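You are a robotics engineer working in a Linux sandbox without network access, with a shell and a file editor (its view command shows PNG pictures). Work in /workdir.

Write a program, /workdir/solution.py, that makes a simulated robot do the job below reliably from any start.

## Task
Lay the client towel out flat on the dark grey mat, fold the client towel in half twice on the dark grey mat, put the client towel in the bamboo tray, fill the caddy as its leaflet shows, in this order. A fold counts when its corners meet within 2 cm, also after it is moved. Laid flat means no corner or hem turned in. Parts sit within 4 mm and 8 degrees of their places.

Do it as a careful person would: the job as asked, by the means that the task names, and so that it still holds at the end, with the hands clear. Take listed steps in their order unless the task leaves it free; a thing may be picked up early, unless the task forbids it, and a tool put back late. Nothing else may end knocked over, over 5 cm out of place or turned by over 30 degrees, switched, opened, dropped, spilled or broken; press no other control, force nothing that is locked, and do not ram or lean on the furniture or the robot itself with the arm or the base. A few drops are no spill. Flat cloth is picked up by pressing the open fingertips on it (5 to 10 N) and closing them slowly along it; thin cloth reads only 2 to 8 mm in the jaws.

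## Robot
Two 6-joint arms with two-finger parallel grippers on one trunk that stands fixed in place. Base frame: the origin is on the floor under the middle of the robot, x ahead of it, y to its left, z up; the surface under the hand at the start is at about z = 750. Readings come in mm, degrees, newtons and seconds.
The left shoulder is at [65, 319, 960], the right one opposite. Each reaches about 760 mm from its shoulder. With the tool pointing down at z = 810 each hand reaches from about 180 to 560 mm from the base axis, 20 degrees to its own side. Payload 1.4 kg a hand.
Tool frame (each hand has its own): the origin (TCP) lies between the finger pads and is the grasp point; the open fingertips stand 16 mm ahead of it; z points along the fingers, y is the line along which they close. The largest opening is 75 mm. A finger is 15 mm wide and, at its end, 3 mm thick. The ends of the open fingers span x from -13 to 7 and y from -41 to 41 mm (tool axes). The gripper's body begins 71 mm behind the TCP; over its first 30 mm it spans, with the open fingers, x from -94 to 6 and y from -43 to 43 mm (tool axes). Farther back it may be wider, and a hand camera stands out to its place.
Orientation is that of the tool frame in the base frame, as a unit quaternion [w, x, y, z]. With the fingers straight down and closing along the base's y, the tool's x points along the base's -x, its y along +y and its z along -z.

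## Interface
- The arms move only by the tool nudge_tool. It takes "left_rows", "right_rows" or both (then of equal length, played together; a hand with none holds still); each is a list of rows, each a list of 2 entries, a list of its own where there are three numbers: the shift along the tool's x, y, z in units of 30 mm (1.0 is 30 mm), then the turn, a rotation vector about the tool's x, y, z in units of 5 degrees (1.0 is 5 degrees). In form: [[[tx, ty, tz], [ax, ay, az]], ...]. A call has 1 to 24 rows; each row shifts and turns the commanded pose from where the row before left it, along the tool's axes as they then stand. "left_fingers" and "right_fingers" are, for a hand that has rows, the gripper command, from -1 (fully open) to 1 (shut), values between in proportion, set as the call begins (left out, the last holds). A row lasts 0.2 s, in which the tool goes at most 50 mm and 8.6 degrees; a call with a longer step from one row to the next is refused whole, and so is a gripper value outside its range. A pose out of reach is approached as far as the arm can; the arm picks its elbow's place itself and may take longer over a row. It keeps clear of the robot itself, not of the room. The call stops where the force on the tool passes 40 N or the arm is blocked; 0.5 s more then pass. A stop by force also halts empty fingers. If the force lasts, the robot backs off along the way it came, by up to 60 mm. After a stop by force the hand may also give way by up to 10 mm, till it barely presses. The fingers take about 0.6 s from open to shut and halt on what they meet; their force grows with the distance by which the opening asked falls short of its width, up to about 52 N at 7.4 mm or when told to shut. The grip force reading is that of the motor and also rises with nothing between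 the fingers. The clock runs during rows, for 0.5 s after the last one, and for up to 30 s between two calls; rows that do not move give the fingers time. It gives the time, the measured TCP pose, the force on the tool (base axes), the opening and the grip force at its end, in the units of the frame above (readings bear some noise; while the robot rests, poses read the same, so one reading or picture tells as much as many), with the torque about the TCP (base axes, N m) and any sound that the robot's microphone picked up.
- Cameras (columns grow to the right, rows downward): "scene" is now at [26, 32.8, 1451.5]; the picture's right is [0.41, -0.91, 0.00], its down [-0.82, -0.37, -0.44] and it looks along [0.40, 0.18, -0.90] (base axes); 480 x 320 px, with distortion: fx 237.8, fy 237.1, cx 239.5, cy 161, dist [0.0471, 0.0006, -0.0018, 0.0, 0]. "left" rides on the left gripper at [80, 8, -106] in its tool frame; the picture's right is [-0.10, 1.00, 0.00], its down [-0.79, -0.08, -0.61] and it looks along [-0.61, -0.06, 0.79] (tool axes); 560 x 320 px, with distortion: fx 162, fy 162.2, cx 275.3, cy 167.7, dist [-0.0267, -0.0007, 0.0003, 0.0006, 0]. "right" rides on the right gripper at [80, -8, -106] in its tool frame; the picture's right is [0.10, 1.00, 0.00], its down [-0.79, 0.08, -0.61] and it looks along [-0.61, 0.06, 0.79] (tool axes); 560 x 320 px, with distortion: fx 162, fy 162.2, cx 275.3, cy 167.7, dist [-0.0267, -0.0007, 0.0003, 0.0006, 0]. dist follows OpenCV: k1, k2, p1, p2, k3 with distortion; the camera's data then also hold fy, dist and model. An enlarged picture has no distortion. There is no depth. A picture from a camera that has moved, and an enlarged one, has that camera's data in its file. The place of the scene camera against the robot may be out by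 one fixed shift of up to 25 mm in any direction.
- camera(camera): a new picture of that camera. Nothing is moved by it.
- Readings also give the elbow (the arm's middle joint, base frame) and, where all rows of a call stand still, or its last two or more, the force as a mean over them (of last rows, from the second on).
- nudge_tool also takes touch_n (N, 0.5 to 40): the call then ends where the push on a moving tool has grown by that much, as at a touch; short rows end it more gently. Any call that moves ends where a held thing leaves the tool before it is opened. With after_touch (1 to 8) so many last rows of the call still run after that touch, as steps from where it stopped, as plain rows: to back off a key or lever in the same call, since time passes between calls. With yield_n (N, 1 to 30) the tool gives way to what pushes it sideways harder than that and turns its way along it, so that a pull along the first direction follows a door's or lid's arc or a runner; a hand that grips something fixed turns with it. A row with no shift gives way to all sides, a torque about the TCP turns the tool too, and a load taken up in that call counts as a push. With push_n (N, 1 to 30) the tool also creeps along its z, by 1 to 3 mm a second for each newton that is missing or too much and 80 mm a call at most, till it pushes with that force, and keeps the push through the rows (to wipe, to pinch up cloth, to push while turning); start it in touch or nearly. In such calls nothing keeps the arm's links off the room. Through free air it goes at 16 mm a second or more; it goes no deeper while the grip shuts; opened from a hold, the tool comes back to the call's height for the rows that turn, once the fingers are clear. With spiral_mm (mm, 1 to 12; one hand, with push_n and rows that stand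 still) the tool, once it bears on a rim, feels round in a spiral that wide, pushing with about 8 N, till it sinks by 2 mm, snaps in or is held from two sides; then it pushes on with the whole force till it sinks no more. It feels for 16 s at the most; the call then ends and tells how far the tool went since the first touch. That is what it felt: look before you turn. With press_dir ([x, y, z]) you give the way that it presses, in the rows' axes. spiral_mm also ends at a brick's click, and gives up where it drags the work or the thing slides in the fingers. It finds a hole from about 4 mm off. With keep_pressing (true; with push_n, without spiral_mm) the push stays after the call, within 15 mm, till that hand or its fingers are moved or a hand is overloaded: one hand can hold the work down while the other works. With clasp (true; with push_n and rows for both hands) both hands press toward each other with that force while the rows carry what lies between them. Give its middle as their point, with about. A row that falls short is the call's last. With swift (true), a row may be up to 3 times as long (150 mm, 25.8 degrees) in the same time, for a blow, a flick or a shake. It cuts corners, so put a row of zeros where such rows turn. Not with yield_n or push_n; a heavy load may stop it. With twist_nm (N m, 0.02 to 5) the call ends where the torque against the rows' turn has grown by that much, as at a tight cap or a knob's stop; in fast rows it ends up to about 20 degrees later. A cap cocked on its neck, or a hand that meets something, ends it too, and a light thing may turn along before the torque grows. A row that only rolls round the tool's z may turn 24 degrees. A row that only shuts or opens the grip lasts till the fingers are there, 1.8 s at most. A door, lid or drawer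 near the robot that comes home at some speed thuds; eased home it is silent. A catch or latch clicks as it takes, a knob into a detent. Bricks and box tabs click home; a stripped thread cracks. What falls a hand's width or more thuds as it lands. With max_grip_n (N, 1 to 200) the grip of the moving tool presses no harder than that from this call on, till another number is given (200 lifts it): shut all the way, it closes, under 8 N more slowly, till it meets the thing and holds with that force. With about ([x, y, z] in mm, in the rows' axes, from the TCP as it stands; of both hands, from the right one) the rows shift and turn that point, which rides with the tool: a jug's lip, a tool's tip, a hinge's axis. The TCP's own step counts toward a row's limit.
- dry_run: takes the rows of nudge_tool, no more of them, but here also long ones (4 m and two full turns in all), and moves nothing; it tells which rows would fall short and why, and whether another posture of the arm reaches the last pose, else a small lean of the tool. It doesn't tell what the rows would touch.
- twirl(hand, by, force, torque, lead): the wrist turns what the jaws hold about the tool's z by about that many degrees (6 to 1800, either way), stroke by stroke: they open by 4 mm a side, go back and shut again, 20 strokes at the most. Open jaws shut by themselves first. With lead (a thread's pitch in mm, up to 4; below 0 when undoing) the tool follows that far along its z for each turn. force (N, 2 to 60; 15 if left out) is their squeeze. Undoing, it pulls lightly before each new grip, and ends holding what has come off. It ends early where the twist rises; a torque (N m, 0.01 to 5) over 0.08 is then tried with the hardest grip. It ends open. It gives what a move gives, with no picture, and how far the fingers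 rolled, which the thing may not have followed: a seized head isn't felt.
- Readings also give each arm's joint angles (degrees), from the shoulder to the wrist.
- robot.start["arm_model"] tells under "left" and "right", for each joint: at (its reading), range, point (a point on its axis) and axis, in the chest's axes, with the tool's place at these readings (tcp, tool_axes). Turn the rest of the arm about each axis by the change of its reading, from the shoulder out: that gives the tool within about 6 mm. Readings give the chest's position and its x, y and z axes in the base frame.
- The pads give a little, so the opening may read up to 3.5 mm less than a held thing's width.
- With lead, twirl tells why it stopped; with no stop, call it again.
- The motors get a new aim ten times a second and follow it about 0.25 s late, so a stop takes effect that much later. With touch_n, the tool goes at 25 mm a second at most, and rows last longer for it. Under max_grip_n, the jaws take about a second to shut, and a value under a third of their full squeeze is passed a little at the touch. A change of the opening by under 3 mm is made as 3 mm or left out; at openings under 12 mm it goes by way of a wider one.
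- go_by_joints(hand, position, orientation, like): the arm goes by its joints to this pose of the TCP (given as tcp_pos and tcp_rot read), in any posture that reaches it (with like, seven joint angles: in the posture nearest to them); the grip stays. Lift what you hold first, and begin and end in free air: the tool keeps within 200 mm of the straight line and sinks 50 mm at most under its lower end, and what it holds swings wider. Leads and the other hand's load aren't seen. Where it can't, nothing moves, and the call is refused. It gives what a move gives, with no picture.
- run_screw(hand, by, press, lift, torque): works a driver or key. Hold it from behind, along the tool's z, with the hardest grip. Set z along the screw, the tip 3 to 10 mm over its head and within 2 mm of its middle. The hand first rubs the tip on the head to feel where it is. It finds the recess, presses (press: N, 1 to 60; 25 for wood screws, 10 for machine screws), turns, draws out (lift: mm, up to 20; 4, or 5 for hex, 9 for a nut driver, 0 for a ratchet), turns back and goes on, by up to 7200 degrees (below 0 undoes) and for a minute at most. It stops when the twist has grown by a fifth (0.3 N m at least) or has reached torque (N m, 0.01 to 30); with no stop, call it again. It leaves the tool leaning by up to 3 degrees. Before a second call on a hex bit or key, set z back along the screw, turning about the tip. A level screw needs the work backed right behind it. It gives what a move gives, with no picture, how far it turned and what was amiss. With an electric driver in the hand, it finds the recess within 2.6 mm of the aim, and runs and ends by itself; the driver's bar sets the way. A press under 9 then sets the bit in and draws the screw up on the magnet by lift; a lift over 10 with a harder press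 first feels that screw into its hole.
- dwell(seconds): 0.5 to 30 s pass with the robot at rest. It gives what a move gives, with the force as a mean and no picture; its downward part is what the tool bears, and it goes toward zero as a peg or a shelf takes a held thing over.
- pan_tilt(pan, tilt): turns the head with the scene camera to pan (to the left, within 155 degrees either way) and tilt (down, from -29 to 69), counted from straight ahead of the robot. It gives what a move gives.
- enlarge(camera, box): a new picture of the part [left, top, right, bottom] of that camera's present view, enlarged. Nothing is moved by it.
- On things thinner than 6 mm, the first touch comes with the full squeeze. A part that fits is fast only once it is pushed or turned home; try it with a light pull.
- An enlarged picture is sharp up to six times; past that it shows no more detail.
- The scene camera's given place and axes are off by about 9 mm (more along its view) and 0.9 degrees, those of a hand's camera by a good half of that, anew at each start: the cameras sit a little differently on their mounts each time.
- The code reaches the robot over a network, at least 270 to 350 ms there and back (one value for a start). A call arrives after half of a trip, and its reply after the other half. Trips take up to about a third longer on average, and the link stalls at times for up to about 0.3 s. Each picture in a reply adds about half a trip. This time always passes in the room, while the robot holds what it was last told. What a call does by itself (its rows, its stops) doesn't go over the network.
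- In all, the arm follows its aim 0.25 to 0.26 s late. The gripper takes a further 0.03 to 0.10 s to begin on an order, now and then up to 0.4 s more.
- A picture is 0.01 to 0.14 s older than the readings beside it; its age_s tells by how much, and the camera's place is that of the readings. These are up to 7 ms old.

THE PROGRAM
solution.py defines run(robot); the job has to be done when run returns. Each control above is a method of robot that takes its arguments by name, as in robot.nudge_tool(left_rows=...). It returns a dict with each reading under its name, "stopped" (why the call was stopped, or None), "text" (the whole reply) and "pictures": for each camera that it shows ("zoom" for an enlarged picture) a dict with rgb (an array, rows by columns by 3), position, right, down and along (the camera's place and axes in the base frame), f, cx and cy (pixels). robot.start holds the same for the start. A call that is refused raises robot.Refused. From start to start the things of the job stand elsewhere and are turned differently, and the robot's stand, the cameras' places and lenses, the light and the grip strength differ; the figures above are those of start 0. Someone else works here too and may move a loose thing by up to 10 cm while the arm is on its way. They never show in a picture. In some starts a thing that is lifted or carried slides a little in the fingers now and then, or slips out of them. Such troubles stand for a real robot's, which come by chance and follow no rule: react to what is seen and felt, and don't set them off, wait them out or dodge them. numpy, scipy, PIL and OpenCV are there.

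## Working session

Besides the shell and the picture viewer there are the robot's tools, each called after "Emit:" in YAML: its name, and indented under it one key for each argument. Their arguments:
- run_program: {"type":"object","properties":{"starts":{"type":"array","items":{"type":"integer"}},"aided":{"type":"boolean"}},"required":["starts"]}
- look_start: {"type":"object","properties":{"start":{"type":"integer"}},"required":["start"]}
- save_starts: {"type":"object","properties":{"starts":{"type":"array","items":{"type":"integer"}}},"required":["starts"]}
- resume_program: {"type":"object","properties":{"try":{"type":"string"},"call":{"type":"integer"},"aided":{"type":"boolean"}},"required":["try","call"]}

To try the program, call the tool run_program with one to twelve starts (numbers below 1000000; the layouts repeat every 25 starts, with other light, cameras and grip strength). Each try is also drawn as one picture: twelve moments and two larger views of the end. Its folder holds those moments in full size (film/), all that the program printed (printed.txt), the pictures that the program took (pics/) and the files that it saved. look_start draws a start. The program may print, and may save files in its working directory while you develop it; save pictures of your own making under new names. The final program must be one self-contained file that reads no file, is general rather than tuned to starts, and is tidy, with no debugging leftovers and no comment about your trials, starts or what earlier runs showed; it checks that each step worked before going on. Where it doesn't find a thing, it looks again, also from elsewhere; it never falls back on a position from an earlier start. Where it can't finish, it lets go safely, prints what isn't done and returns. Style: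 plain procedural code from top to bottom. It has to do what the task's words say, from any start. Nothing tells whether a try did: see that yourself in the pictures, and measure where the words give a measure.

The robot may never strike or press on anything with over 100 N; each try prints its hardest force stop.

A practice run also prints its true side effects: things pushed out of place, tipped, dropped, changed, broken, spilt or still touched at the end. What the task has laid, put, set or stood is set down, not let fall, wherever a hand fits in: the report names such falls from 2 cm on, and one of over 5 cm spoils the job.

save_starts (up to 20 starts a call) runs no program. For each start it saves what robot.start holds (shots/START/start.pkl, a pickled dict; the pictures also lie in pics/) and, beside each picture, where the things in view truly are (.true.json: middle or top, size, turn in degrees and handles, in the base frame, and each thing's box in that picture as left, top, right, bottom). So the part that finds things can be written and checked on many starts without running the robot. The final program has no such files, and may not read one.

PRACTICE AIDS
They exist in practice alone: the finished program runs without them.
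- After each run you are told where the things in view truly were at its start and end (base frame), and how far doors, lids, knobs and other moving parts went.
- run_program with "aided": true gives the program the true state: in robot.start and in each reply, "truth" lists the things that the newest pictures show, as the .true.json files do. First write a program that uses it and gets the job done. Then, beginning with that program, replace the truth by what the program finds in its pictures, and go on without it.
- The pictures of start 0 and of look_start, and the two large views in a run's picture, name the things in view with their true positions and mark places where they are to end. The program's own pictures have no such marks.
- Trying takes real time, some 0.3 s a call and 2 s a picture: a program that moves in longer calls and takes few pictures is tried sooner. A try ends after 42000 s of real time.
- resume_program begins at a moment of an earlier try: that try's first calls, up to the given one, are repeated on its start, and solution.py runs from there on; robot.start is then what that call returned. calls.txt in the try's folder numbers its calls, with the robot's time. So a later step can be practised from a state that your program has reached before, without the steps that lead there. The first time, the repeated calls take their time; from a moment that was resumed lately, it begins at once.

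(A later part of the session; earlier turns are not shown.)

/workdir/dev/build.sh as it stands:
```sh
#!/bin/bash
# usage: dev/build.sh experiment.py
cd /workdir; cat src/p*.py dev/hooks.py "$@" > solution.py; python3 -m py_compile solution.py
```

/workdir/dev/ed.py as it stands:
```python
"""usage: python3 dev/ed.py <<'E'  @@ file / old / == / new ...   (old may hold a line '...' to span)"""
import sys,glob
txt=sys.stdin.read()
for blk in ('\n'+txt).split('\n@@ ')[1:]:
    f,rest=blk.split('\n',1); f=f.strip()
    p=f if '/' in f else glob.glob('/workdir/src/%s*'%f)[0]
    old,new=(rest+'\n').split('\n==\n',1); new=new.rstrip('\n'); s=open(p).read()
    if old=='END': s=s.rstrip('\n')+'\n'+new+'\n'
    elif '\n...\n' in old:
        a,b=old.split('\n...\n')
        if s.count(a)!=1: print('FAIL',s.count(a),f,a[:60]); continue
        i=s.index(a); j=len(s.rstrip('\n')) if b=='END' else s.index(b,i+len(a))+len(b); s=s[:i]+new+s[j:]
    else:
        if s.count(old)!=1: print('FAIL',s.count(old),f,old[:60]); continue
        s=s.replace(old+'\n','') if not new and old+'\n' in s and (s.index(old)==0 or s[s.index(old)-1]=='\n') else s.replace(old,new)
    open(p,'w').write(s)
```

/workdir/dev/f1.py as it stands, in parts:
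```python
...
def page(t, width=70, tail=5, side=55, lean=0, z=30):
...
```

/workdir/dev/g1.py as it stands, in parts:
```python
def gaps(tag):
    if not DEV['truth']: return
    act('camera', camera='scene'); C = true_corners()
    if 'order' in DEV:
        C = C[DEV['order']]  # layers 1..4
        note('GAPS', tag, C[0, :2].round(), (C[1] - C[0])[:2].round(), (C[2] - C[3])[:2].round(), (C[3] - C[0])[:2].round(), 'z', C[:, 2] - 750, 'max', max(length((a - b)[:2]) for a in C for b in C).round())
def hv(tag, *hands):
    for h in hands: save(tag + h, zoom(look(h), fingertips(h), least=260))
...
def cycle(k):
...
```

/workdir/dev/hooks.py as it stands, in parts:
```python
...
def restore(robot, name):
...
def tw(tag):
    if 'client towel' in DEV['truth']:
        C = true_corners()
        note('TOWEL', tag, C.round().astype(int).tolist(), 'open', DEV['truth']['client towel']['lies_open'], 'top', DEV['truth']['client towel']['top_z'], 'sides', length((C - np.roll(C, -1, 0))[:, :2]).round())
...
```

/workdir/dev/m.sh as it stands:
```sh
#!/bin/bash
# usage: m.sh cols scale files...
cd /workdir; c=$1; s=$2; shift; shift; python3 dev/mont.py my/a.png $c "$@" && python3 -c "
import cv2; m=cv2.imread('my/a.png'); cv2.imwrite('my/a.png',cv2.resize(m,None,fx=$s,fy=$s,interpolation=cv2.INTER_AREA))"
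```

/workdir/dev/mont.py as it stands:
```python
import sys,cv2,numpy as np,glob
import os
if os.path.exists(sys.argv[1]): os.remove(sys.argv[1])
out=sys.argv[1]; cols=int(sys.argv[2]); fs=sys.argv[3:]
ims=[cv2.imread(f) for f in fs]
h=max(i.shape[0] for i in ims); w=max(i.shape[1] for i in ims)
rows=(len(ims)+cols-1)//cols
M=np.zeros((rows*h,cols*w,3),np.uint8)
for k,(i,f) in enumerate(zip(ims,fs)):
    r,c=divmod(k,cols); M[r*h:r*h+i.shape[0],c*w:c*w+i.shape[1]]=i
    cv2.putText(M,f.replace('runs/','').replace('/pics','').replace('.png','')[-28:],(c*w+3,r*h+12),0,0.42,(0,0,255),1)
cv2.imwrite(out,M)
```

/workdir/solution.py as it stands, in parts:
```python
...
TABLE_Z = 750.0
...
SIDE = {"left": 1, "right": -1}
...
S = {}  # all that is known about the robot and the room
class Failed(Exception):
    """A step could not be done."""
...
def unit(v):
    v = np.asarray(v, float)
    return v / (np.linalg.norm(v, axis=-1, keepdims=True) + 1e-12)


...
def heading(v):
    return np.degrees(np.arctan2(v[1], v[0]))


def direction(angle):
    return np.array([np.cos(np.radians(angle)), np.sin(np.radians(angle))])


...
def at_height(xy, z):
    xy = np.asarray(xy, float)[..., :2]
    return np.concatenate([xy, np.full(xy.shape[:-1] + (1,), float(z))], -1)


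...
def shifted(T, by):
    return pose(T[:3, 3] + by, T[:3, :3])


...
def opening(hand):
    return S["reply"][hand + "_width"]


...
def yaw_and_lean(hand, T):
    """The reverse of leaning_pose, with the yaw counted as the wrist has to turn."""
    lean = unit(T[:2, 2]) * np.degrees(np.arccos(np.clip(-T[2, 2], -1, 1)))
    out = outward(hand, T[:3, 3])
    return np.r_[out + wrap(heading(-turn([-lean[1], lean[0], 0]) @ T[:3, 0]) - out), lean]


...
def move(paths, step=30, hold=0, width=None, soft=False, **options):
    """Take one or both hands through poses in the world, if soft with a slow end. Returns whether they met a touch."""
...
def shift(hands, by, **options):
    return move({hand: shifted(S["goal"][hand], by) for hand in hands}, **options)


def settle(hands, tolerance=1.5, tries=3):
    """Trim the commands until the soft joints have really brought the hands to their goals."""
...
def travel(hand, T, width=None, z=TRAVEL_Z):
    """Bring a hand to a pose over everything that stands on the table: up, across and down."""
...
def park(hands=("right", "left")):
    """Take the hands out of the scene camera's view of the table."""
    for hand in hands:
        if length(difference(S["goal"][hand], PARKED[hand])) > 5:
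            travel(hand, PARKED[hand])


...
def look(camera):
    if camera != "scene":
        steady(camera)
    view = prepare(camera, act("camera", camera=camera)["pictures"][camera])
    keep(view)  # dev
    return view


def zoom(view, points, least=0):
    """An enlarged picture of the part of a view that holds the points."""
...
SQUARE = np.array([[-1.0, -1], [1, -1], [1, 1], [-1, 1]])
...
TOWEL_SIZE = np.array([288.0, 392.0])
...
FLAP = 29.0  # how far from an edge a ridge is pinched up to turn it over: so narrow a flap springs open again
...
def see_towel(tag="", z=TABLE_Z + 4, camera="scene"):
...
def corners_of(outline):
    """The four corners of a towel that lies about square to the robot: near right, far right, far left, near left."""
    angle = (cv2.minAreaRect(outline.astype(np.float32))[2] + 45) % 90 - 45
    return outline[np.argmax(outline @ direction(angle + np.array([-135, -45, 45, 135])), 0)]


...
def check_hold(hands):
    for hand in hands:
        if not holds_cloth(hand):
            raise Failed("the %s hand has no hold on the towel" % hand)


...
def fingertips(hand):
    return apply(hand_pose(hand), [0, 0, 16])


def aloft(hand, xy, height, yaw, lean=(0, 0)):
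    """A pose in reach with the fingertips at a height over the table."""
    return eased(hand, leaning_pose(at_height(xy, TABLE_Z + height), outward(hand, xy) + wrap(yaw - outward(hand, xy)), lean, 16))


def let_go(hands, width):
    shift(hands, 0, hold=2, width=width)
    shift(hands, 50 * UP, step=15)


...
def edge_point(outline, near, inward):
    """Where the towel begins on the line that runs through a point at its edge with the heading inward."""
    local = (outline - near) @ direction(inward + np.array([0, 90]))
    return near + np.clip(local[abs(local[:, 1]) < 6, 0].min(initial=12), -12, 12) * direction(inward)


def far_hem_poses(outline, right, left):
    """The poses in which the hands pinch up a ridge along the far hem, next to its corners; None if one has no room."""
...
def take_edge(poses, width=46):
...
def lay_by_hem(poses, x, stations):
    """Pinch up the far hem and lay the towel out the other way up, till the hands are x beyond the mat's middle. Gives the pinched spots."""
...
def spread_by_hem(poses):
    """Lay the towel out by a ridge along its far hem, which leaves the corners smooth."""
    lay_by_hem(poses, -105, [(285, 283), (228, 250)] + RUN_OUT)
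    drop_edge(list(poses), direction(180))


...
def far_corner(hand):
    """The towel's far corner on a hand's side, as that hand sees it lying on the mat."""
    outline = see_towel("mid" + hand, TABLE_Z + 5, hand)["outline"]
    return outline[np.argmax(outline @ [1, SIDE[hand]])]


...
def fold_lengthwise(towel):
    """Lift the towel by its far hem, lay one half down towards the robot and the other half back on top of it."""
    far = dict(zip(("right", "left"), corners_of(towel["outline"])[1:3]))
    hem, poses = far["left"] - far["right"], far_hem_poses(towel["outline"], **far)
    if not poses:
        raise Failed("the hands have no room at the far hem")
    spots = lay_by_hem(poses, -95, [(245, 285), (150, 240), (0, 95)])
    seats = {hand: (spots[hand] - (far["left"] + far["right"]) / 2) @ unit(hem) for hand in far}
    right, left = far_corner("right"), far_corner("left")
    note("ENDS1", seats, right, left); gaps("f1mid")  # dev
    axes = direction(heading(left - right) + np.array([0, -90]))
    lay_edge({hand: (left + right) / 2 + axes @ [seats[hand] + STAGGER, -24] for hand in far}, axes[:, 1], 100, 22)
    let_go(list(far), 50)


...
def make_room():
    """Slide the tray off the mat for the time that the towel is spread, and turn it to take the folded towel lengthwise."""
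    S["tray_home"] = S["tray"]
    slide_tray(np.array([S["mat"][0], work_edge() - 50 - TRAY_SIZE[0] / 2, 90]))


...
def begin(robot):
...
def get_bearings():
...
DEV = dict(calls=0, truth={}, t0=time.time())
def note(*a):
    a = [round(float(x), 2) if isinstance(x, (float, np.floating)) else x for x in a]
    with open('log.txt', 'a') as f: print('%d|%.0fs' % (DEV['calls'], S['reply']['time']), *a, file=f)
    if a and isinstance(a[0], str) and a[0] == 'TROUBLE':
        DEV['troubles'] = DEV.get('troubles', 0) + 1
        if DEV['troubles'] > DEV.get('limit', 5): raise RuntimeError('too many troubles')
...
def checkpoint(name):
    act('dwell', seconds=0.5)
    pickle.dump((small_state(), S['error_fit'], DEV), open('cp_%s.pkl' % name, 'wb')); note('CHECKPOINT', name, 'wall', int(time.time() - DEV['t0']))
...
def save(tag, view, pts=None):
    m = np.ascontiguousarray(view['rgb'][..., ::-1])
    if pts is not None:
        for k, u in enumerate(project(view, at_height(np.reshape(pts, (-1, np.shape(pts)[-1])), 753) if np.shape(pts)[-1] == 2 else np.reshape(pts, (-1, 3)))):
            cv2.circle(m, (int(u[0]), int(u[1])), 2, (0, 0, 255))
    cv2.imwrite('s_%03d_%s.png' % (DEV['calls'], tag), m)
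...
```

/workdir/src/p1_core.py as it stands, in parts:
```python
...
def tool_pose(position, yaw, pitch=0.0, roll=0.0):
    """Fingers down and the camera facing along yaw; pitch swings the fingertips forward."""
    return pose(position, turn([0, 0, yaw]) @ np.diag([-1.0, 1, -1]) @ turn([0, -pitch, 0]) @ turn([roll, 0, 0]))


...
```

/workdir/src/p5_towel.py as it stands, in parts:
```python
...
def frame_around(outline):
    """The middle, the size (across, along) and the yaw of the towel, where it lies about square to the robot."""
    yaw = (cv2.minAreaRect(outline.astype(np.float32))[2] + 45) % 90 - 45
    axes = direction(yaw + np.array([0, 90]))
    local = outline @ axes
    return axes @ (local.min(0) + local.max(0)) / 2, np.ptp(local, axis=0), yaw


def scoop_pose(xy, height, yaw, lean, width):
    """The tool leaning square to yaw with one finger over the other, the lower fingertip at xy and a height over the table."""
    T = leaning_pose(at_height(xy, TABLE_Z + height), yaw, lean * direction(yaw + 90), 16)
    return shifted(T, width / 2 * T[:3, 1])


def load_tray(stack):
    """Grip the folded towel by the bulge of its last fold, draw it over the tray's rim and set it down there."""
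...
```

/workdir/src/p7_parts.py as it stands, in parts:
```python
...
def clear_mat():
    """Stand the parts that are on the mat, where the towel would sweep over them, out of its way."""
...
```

View /workdir/my/a.png

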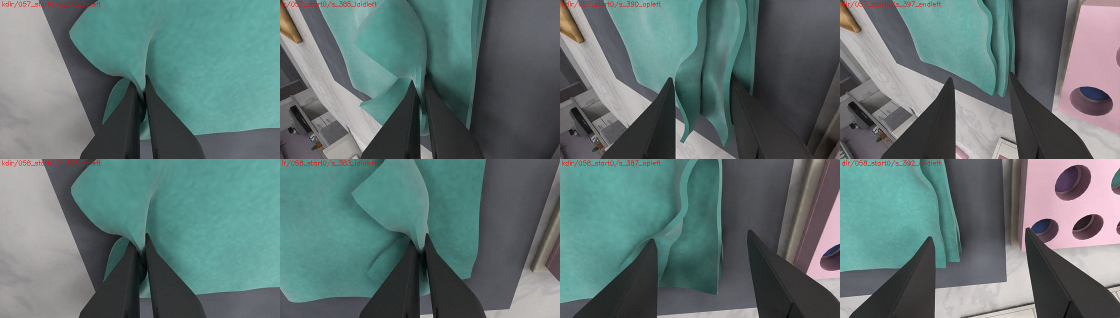

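```bash
cd /workdir && python3 dev/ed.py <<'E'
@@ p5
STAGGER = 10.0
==
STAGGER = 14.0
@@ p5
def drop_edge(hands, way):
...
def lay_out(
==
def lay_out(
@@ p5
    drop_edge(list(poses), direction(180))
==
    for width in (22, 42):
        shift(poses, [9, 0, 0], hold=1, width=width)
    move({hand: [shifted(S["goal"][hand], by) for by in ([-25, 0, 3], [-52, 0, 14], [-52, 0, 60])] for hand in poses}, step=9)
@@ p5
    """Lay the towel out by a ridge along its far hem, which leaves the corners smooth."""
==
    """Lay the towel out by a ridge along its far hem, which leaves the corners smooth, and sweep the hem's flap open."""
@@ p5
def swing_edge(spots, way, stations, **options):
...
def slide_tray(place):
==
def far_corner(hand, height):
    """The towel's far corner on a hand's side, as that hand sees it lying on the mat."""
    outline = see_towel("mid" + hand, TABLE_Z + height, hand)["outline"]
    return outline[np.argmax(outline @ [1, SIDE[hand]])]


def fold_lengthwise(towel):
    """Lift the towel by its far hem, lay one half down towards the robot and the other half back on top of it."""
    _, right, left, _ = corners_of(towel["outline"])
    poses = far_hem_poses(towel["outline"], right, left)
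    if not poses:
        raise Failed("the hands have no room at the far hem")
    spots = lay_by_hem(poses, -115, [(228, 285), (136, 240), (0, 100)])
    seats = {hand: (spot - (left + right) / 2) @ unit(left - right) for hand, spot in spots.items()}
    right, left = far_corner("right", 5), far_corner("left", 5)
    note("ENDS1", seats, right, left); gaps("f1mid")  # dev
    axes = direction(heading(left - right) + np.array([0, 90]))
    move({hand: [aloft(hand, (left + right) / 2 + axes @ [seat + 2 * SIDE[hand] + STAGGER, back], height,
                       -90 * SIDE[hand], (0, yaw_and_lean(hand, poses[hand])[2]))
                 for back, height in ((122, 100), (72, 75), (35, 43), (22, 22))] for hand, seat in seats.items()}, step=13, soft=True)
    settle(list(poses), 2)
    check_hold(poses)
    hv("laid", *spots)  # dev
    let_go(list(poses), 50)


def fold_crosswise(strip):
    """Turn the strip's right end over on to its left end like a page. The wrist leans over with it, so that the flap falls open."""
    _, right, left, _ = corners_of(strip["outline"])
    yaw = heading(left - right) - 90
    across, way = direction(yaw), direction(yaw + 90)
    spot = edge_point(strip["outline"], right - TOWEL_SIZE[0] / 4 * across, yaw + 90) + (FLAP - 1) * way
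    take_edge({"left": aloft("left", spot, 0, yaw)})
    hv("pp", "left")  # dev
    move({"left": [aloft("left", spot + far * way, height, yaw) for far, height in ((18, 50), (68, 112), (142, 135))]}, step=13)
    check_hold(["left"])
    end = far_corner("left", 10) - (TOWEL_SIZE[0] / 4 + 1) * across
    note("ENDS2", right, spot, end, "w", opening("left")); gaps("f2mid")  # dev
    move({"left": [aloft("left", end - back * way, height, yaw, -lean * way)
                   for back, height, lean in ((178, 140, 14), (108, 105, 32), (60, 60, 45), (38, 28, 45))]}, step=13, soft=True)
    settle(["left"], 2)
    check_hold(["left"])
    note("tips", fingertips("left")); gaps("f2laid")  # dev
    shift(["left"], at_height(15 * way, 12), step=11, width=45, hold=2)
    hv("op", "left")  # dev
    move({"left": [shifted(S["goal"]["left"], at_height(40 * way, rise)) for rise in (4, 55)]}, step=8)


def slide_tray(place):
@@ dev/g1.py
def close_up(tag, h, c, yaw, z):
...
def set_order():
==
def close_up(tag, h, c, yaw, z):
    for k, T in enumerate([aloft(h, c + 75 * direction(yaw), z + 40, yaw), aloft(h, c - 10 * direction(yaw), z + 30, yaw, 25 * direction(yaw))]):
        travel(h, T, width=75, z=800 if k else 900); v = look(h); v = zoom(v, at_height(c + 15 * direction(yaw) + 48 * SQUARE, TABLE_Z + z)); save(tag + 'ab'[k], v); note('CLOSE', tag + 'ab'[k], v['id'], c)
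def set_order():
@@ dev/g1.py
        c = corners_of(t['outline']); close_up('k1r', 'right', c[1], 110, 7); park(['right']); close_up
==
        c = corners_of(t['outline']); close_up
E
cat > dev/r.py <<'E'
def run(robot):
    begin(robot); DEV['stop'] = 1250; DEV['until'] = 800; DEV['limit'] = 8
    try:
        get_bearings(); clear_mat(); make_room(); checkpoint('room')
        for k in range(3):
            if not cycle(k): break
    except Exception:
        note(traceback.format_exc()[-600:])
E
dev/build.sh dev/g1.py dev/r.py; python3 -m pyflakes solution.py 2>/dev/null | head; cat src/p7_parts.py | sed -n '/^def set_down/,$p'
```

```text
def set_down(name, goal, G):
    travel("left", drawn_back(G, 915), z=CARRY_Z)
    view = look("left")
    locate_hand(view)
    measure_held(name, view)
    P = aligned(G, goal)
    move({"left": [raised("left", P, 915), shifted(P, 25 * UP)]})
    come_down("left", shifted(P, 7 * UP), S["held"][:3, 3], 4)
    move({"left": shifted(P, -3 * UP)}, step=2.5)
    release_part(name, goal)


def put_aside(name, height):
    """Set the held part down at a free spot, standing or lying as its seat in the fingers allows."""
    slant, spots = heading(-S["held"][[2, 0], 2]), free_spots(name, S["mat"][1] - 100)
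    for goal in chain([resting_pose(name, spot) for spot in spots], lying_goals(name, spots)):
        cost, spin = best_grip(name, goal, height, slant)
        if cost < np.inf:
            return set_down(name, goal, grip_pose(goal, height, slant, spin))


def set_in_hole(name, G):
    move({"left": raised("left", S["goal"]["left"], CARRY_Z)})
    for nudge, feel in ((0, False), (0, False), (-2.5, False), (2.5, False), (0, True)):
        travel("left", drawn_back(G, 920), z=920)
        view = look("left")
        locate_hand(view)
        measure_held(name, view)
        P = aligned(G, sight_caddy(view, 30) @ hole_pose(name))
        move({"left": [raised("left", P, 920), shifted(P, 45 * UP)]}, step=20)
        come_down("left", shifted(P, 30 * UP), S["held"][:3, 3], 3)
        view = look("left")
        measure_held(name, view)
        P = shifted(aligned(G, sight_caddy(view, 10) @ hole_pose(name)), nudge * unit(at_height(P[:3, 0], 0)))
        come_down("left", shifted(P, 21.5 * UP), S["held"][:3, 3], 1)
        if lower_into_hole(P, feel):
            release_part(name, hole_pose(name))
            if not sits_in_hole(zoom(look("left"), part_points(name, hole_pose(name), 15)), name):
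                raise Failed("the %s does not stand in its hole" % name)
            return
    raise Failed("the %s did not go into its hole" % name)


def advance_part(name, goals):
    """Look at a part from near by and make one transfer with it. Returns whether it has reached one of the goals."""
    DEV["part"] = name  # dev
    plan, middle = plan_step(name, goals), middle_of(name)
    out = outward("left", middle)
    travel("left", drawn_back(plan["take"] if plan else leaning_pose(middle, out, 25 * direction(out)), 895), width=75)
    T = sight_part(name, S["parts"][name])
    if T is None:
        raise Failed("the %s is not where it was" % name)
    S["parts"][name], earlier = T, plan
    plan = plan_step(name, goals)
    if plan is None:
        raise Failed("there is no room to grip the " + name)
    note("plan", name, plan["height"], plan["slant"], yaw_and_lean("left", plan["take"]), plan["goal"][:3, 3], plan["goal"][:3, 2], yaw_and_lean("left", plan["put"]))  # dev
    if earlier is None or length(difference(earlier["take"], plan["take"])) > 25:
        travel("left", drawn_back(plan["take"], 895))
        locate_hand(look("left"))
    take_part(name, plan)
    try:
        if plan["goal"][2, 3] == HOLE_Z:
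            set_in_hole(name, plan["put"])
        else:
            set_down(name, plan["goal"], plan["put"])
    except Failed:
        if S["held"] is not None and opening("left") > 8:
            put_aside(name, plan["height"])
        raise
    return any(plan["goal"] is goal for goal in goals)


def back_off(trouble):
    """After a mishap: open the hands where they are and raise them."""
    print("Looking again, because", trouble)
    note("TROUBLE", trouble)  # dev
    S["held"] = None
    for hand in SIDE:
        if S["goal"][hand][2, 3] < TRAVEL_Z or opening(hand) < 35:
            shift([hand], 0, hold=2, width=min(75, opening(hand) + 16))
            move({hand: raised(hand, S["goal"][hand], TRAVEL_Z)}, step=15)


def fill_caddy():
    mishaps = dict.fromkeys(PARTS, 0)
    for _ in range(14):
        find_parts()
        if len(S["placed"]) == len(PARTS):
            return
        for name in sorted(set(S["parts"]) - S["placed"], key=lambda name: (mishaps[name] // 2, list(PARTS).index(name))):
            try:
                if not any(advance_part(name, [hole_pose(name)]) for _ in range(5)):
                    raise Failed("the %s could not be brought to the caddy" % name)
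                result(name)  # dev
            except Failed as trouble:
                mishaps[name] += 1
                back_off(trouble)
                break
    raise Failed("not in the caddy: " + ", ".join(name for name in PARTS if name not in S["placed"]))


def clear_mat():
    """Stand the parts that are on the mat, where the towel would sweep over them, out of its way."""
    for _ in range(5):
        find_parts()
        S["heap"] = towel_outline(look("scene"), TABLE_Z + 20)
        names = [name for name in S["parts"] if middle_of(name)[1] < S["mat"][1] + (235 if S["parts"][name][2, 2] > 0.95 else 265)]
        if not names:
            break
        try:
            for name in names:
                for _ in range(4):
                    if advance_part(name, [resting_pose(name, spot) for spot in free_spots(name, S["mat"][1] + 310)]):
                        break
        except Failed as trouble:
            back_off(trouble)
    S["heap"] = None
```

```bash
cd /workdir && cp dev/r.py dev/batch1.py && cat > dev/r.py <<'E'
def run(robot):
    restore(robot, 'flat5'); DEV['stop'] = 1100; DEV['until'] = 0
    try:
        cycle(7)
    except Exception:
        note(traceback.format_exc()[-600:])
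E
dev/build.sh dev/g1.py dev/r.py
```

```text
(no output)
```

Emit:
resume_program:
  try: "050_start0"
  call: 300
  aided: true

```text
start 0: the program ran to its end; ended at 953 s after 133 calls; force stops 0; side effects: towel tray was pushed out of place; client towel is still touched; picture: runs/059_start0/film.png
truly, at the start (base frame, mm): client towel middle [377.0, 177.0, 774.0], its own corners [[275.0, 150.0, 753.0], [400.0, 201.0, 753.0], [509.0, 234.0, 753.0], [272.0, 138.0, 753.0]], 22% lying open; dark grey mat top [380.0, 250.0, 750.0], turned -90.0 degrees; bamboo tray top [395.0, -98.0, 754.0], turned -110.0 degrees; manicure caddy middle [445.0, 593.0, 770.0], turned -92.0 degrees; base coat bottle middle [262.0, 658.0, 797.0], turned 111.0 degrees; cherry polish bottle middle [396.0, 388.0, 789.0], turned 161.0 degrees; top coat bottle middle [210.0, 575.0, 797.0], turned -2.0 degrees; nail prep bottle middle [337.0, 662.0, 797.0], turned -92.0 degrees; small oil bottle middle [247.0, 441.0, 764.0], turned 179.0 degrees; hand cream tube middle [203.0, 621.0, 800.0], turned 87.0 degrees; nail dusting brush middle [205.0, 758.0, 765.0], turned -3.0 degrees; bamboo tray middle [395.0, -98.0, 760.0], turned -110.0 degrees; caddy board middle [345.0, 596.0, 754.0], turned -92.0 degrees
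truly, at the end (base frame, mm): client towel middle [397.0, -215.0, 769.0], its own corners [[476.0, -120.0, 786.0], [466.0, -109.0, 784.0], [471.0, -108.0, 778.0], [450.0, -288.0, 790.0]], 29% lying open; dark grey mat top [380.0, 250.0, 750.0], turned -90.0 degrees; bamboo tray top [375.0, -244.0, 754.0], turned -2.0 degrees; manicure caddy middle [445.0, 593.0, 770.0], turned -92.0 degrees; base coat bottle middle [262.0, 658.0, 797.0], turned 111.0 degrees; cherry polish bottle middle [301.0, 751.0, 789.0], turned -158.0 degrees; top coat bottle middle [210.0, 575.0, 797.0], turned -2.0 degrees; nail prep bottle middle [337.0, 662.0, 797.0], turned -92.0 degrees; small oil bottle middle [300.0, 560.0, 797.0], turned 2.0 degrees; hand cream tube middle [203.0, 621.0, 800.0], turned 87.0 degrees; nail dusting brush middle [205.0, 758.0, 765.0], turned -3.0 degrees; bamboo tray middle [375.0, -244.0, 760.0], turned -2.0 degrees; caddy board middle [345.0, 596.0, 754.0], turned -92.0 degrees
```

```bash
cd /workdir; cat runs/059_start0/log.txt | grep -v "locate\|SEEN\|TOWEL\|restored\|swinging\|CLOSE" | cut -c1-150; dev/m.sh 4 0.5 $(ls /workdir/runs/059_start0/s_*_{k*,op*,fold*,tray}.png | sort)
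```

```text
302|693s FLAT? [234.7  37.3 525.4  31.  533.2 427.1 240.3 426.7] [290.8 396.1 292.8 389.5] [True, True, True, True] 9.1 -7.01
303|695s CHECKPOINT flat7 wall 3
315|719s pinch right [500.8  46.  765. ] [88.9  0.4 20. ] [-0.6  0.7  7.5] [-0.4  0.5  3.5] shut [1.8 4.2 3.6] w 3.5
324|747s pinch left [506.1 407.6 766. ] [-91.1   0.    0. ] [-0.6 -0.6  7. ] [-1.2 -0.1  4.5] shut [1.1 0.7 5.1] w 7.0
333|761s ENDS1 {'right': -177.53910247119404, 'left': 177.99272767592976} [469.6  51. ] [459.  445.5]
334|761s GAPS f1mid [461. 447.] [-162.  -21.] [-174.  -10.] [   9. -398.] z [ 3. 82. 99.  3.] max 440.0
353|796s GAPS fold1 [477. 447.] [-6.  3.] [-6.  9.] [ -13. -395.] z [3. 8. 9. 3.] max 398.0
353|796s FRAME fold1 [399.7 257.8] [151.9 412.9] -0.41
354|799s CHECKPOINT strip7 wall 473
370|834s pinch left [392.1  80.  766. ] [-1.4  0.   0. ] [-0.1 -0.5  7.2] [0.1 0.  5.8] shut [-1.3  6.   5.6] w 4.3
375|840s ENDS2 [463.4  51.9] [392.1  80. ] [395.5 443.9] w 4.3
376|840s GAPS f2mid [475. 438.] [-5.  3.] [-29.  19.] [   8. -267.] z [  3.   8. 138.   6.] max 270.0
380|851s tips [394.8 406.5 777.6]
381|851s GAPS f2laid [475. 439.] [-5.  3.] [  5. 163.] [  -8. -182.] z [ 3.  8. 54. 36.] max 185.0
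391|865s GAPS fold2 [476. 439.] [-5.  4.] [ 16. 174.] [  -9. -181.] z [ 3.  8. 15. 37.] max 185.0
391|865s FRAME fold2 [403.4 326.7] [164.4 246.9] -0.42
392|868s CHECKPOINT stack7 wall 685
415|918s scoop [402.5 203.3] [164.4 246.9] -0.42 6.27 w 7.0
426|940s GAPS tray [489. -98.] [-5. -2.] [ 26. 169.] [ -20. -181.] z [29. 35. 36. 40.] max 182.0
426|940s FRAME tray [ 411.3 -212.3] [165.8 257.2] -6.54 [ 393.5 -240.9   87.9]
```

View /workdir/my/a.png

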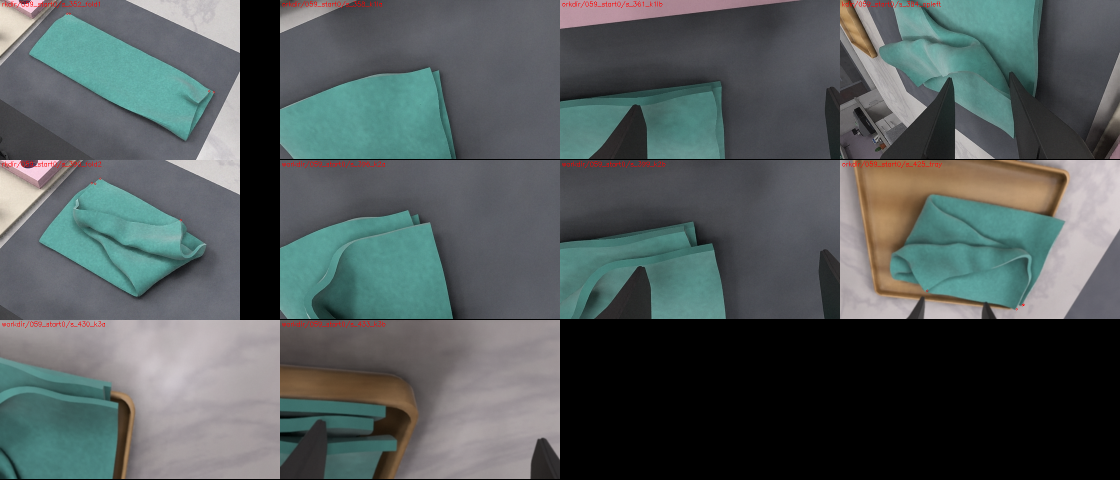

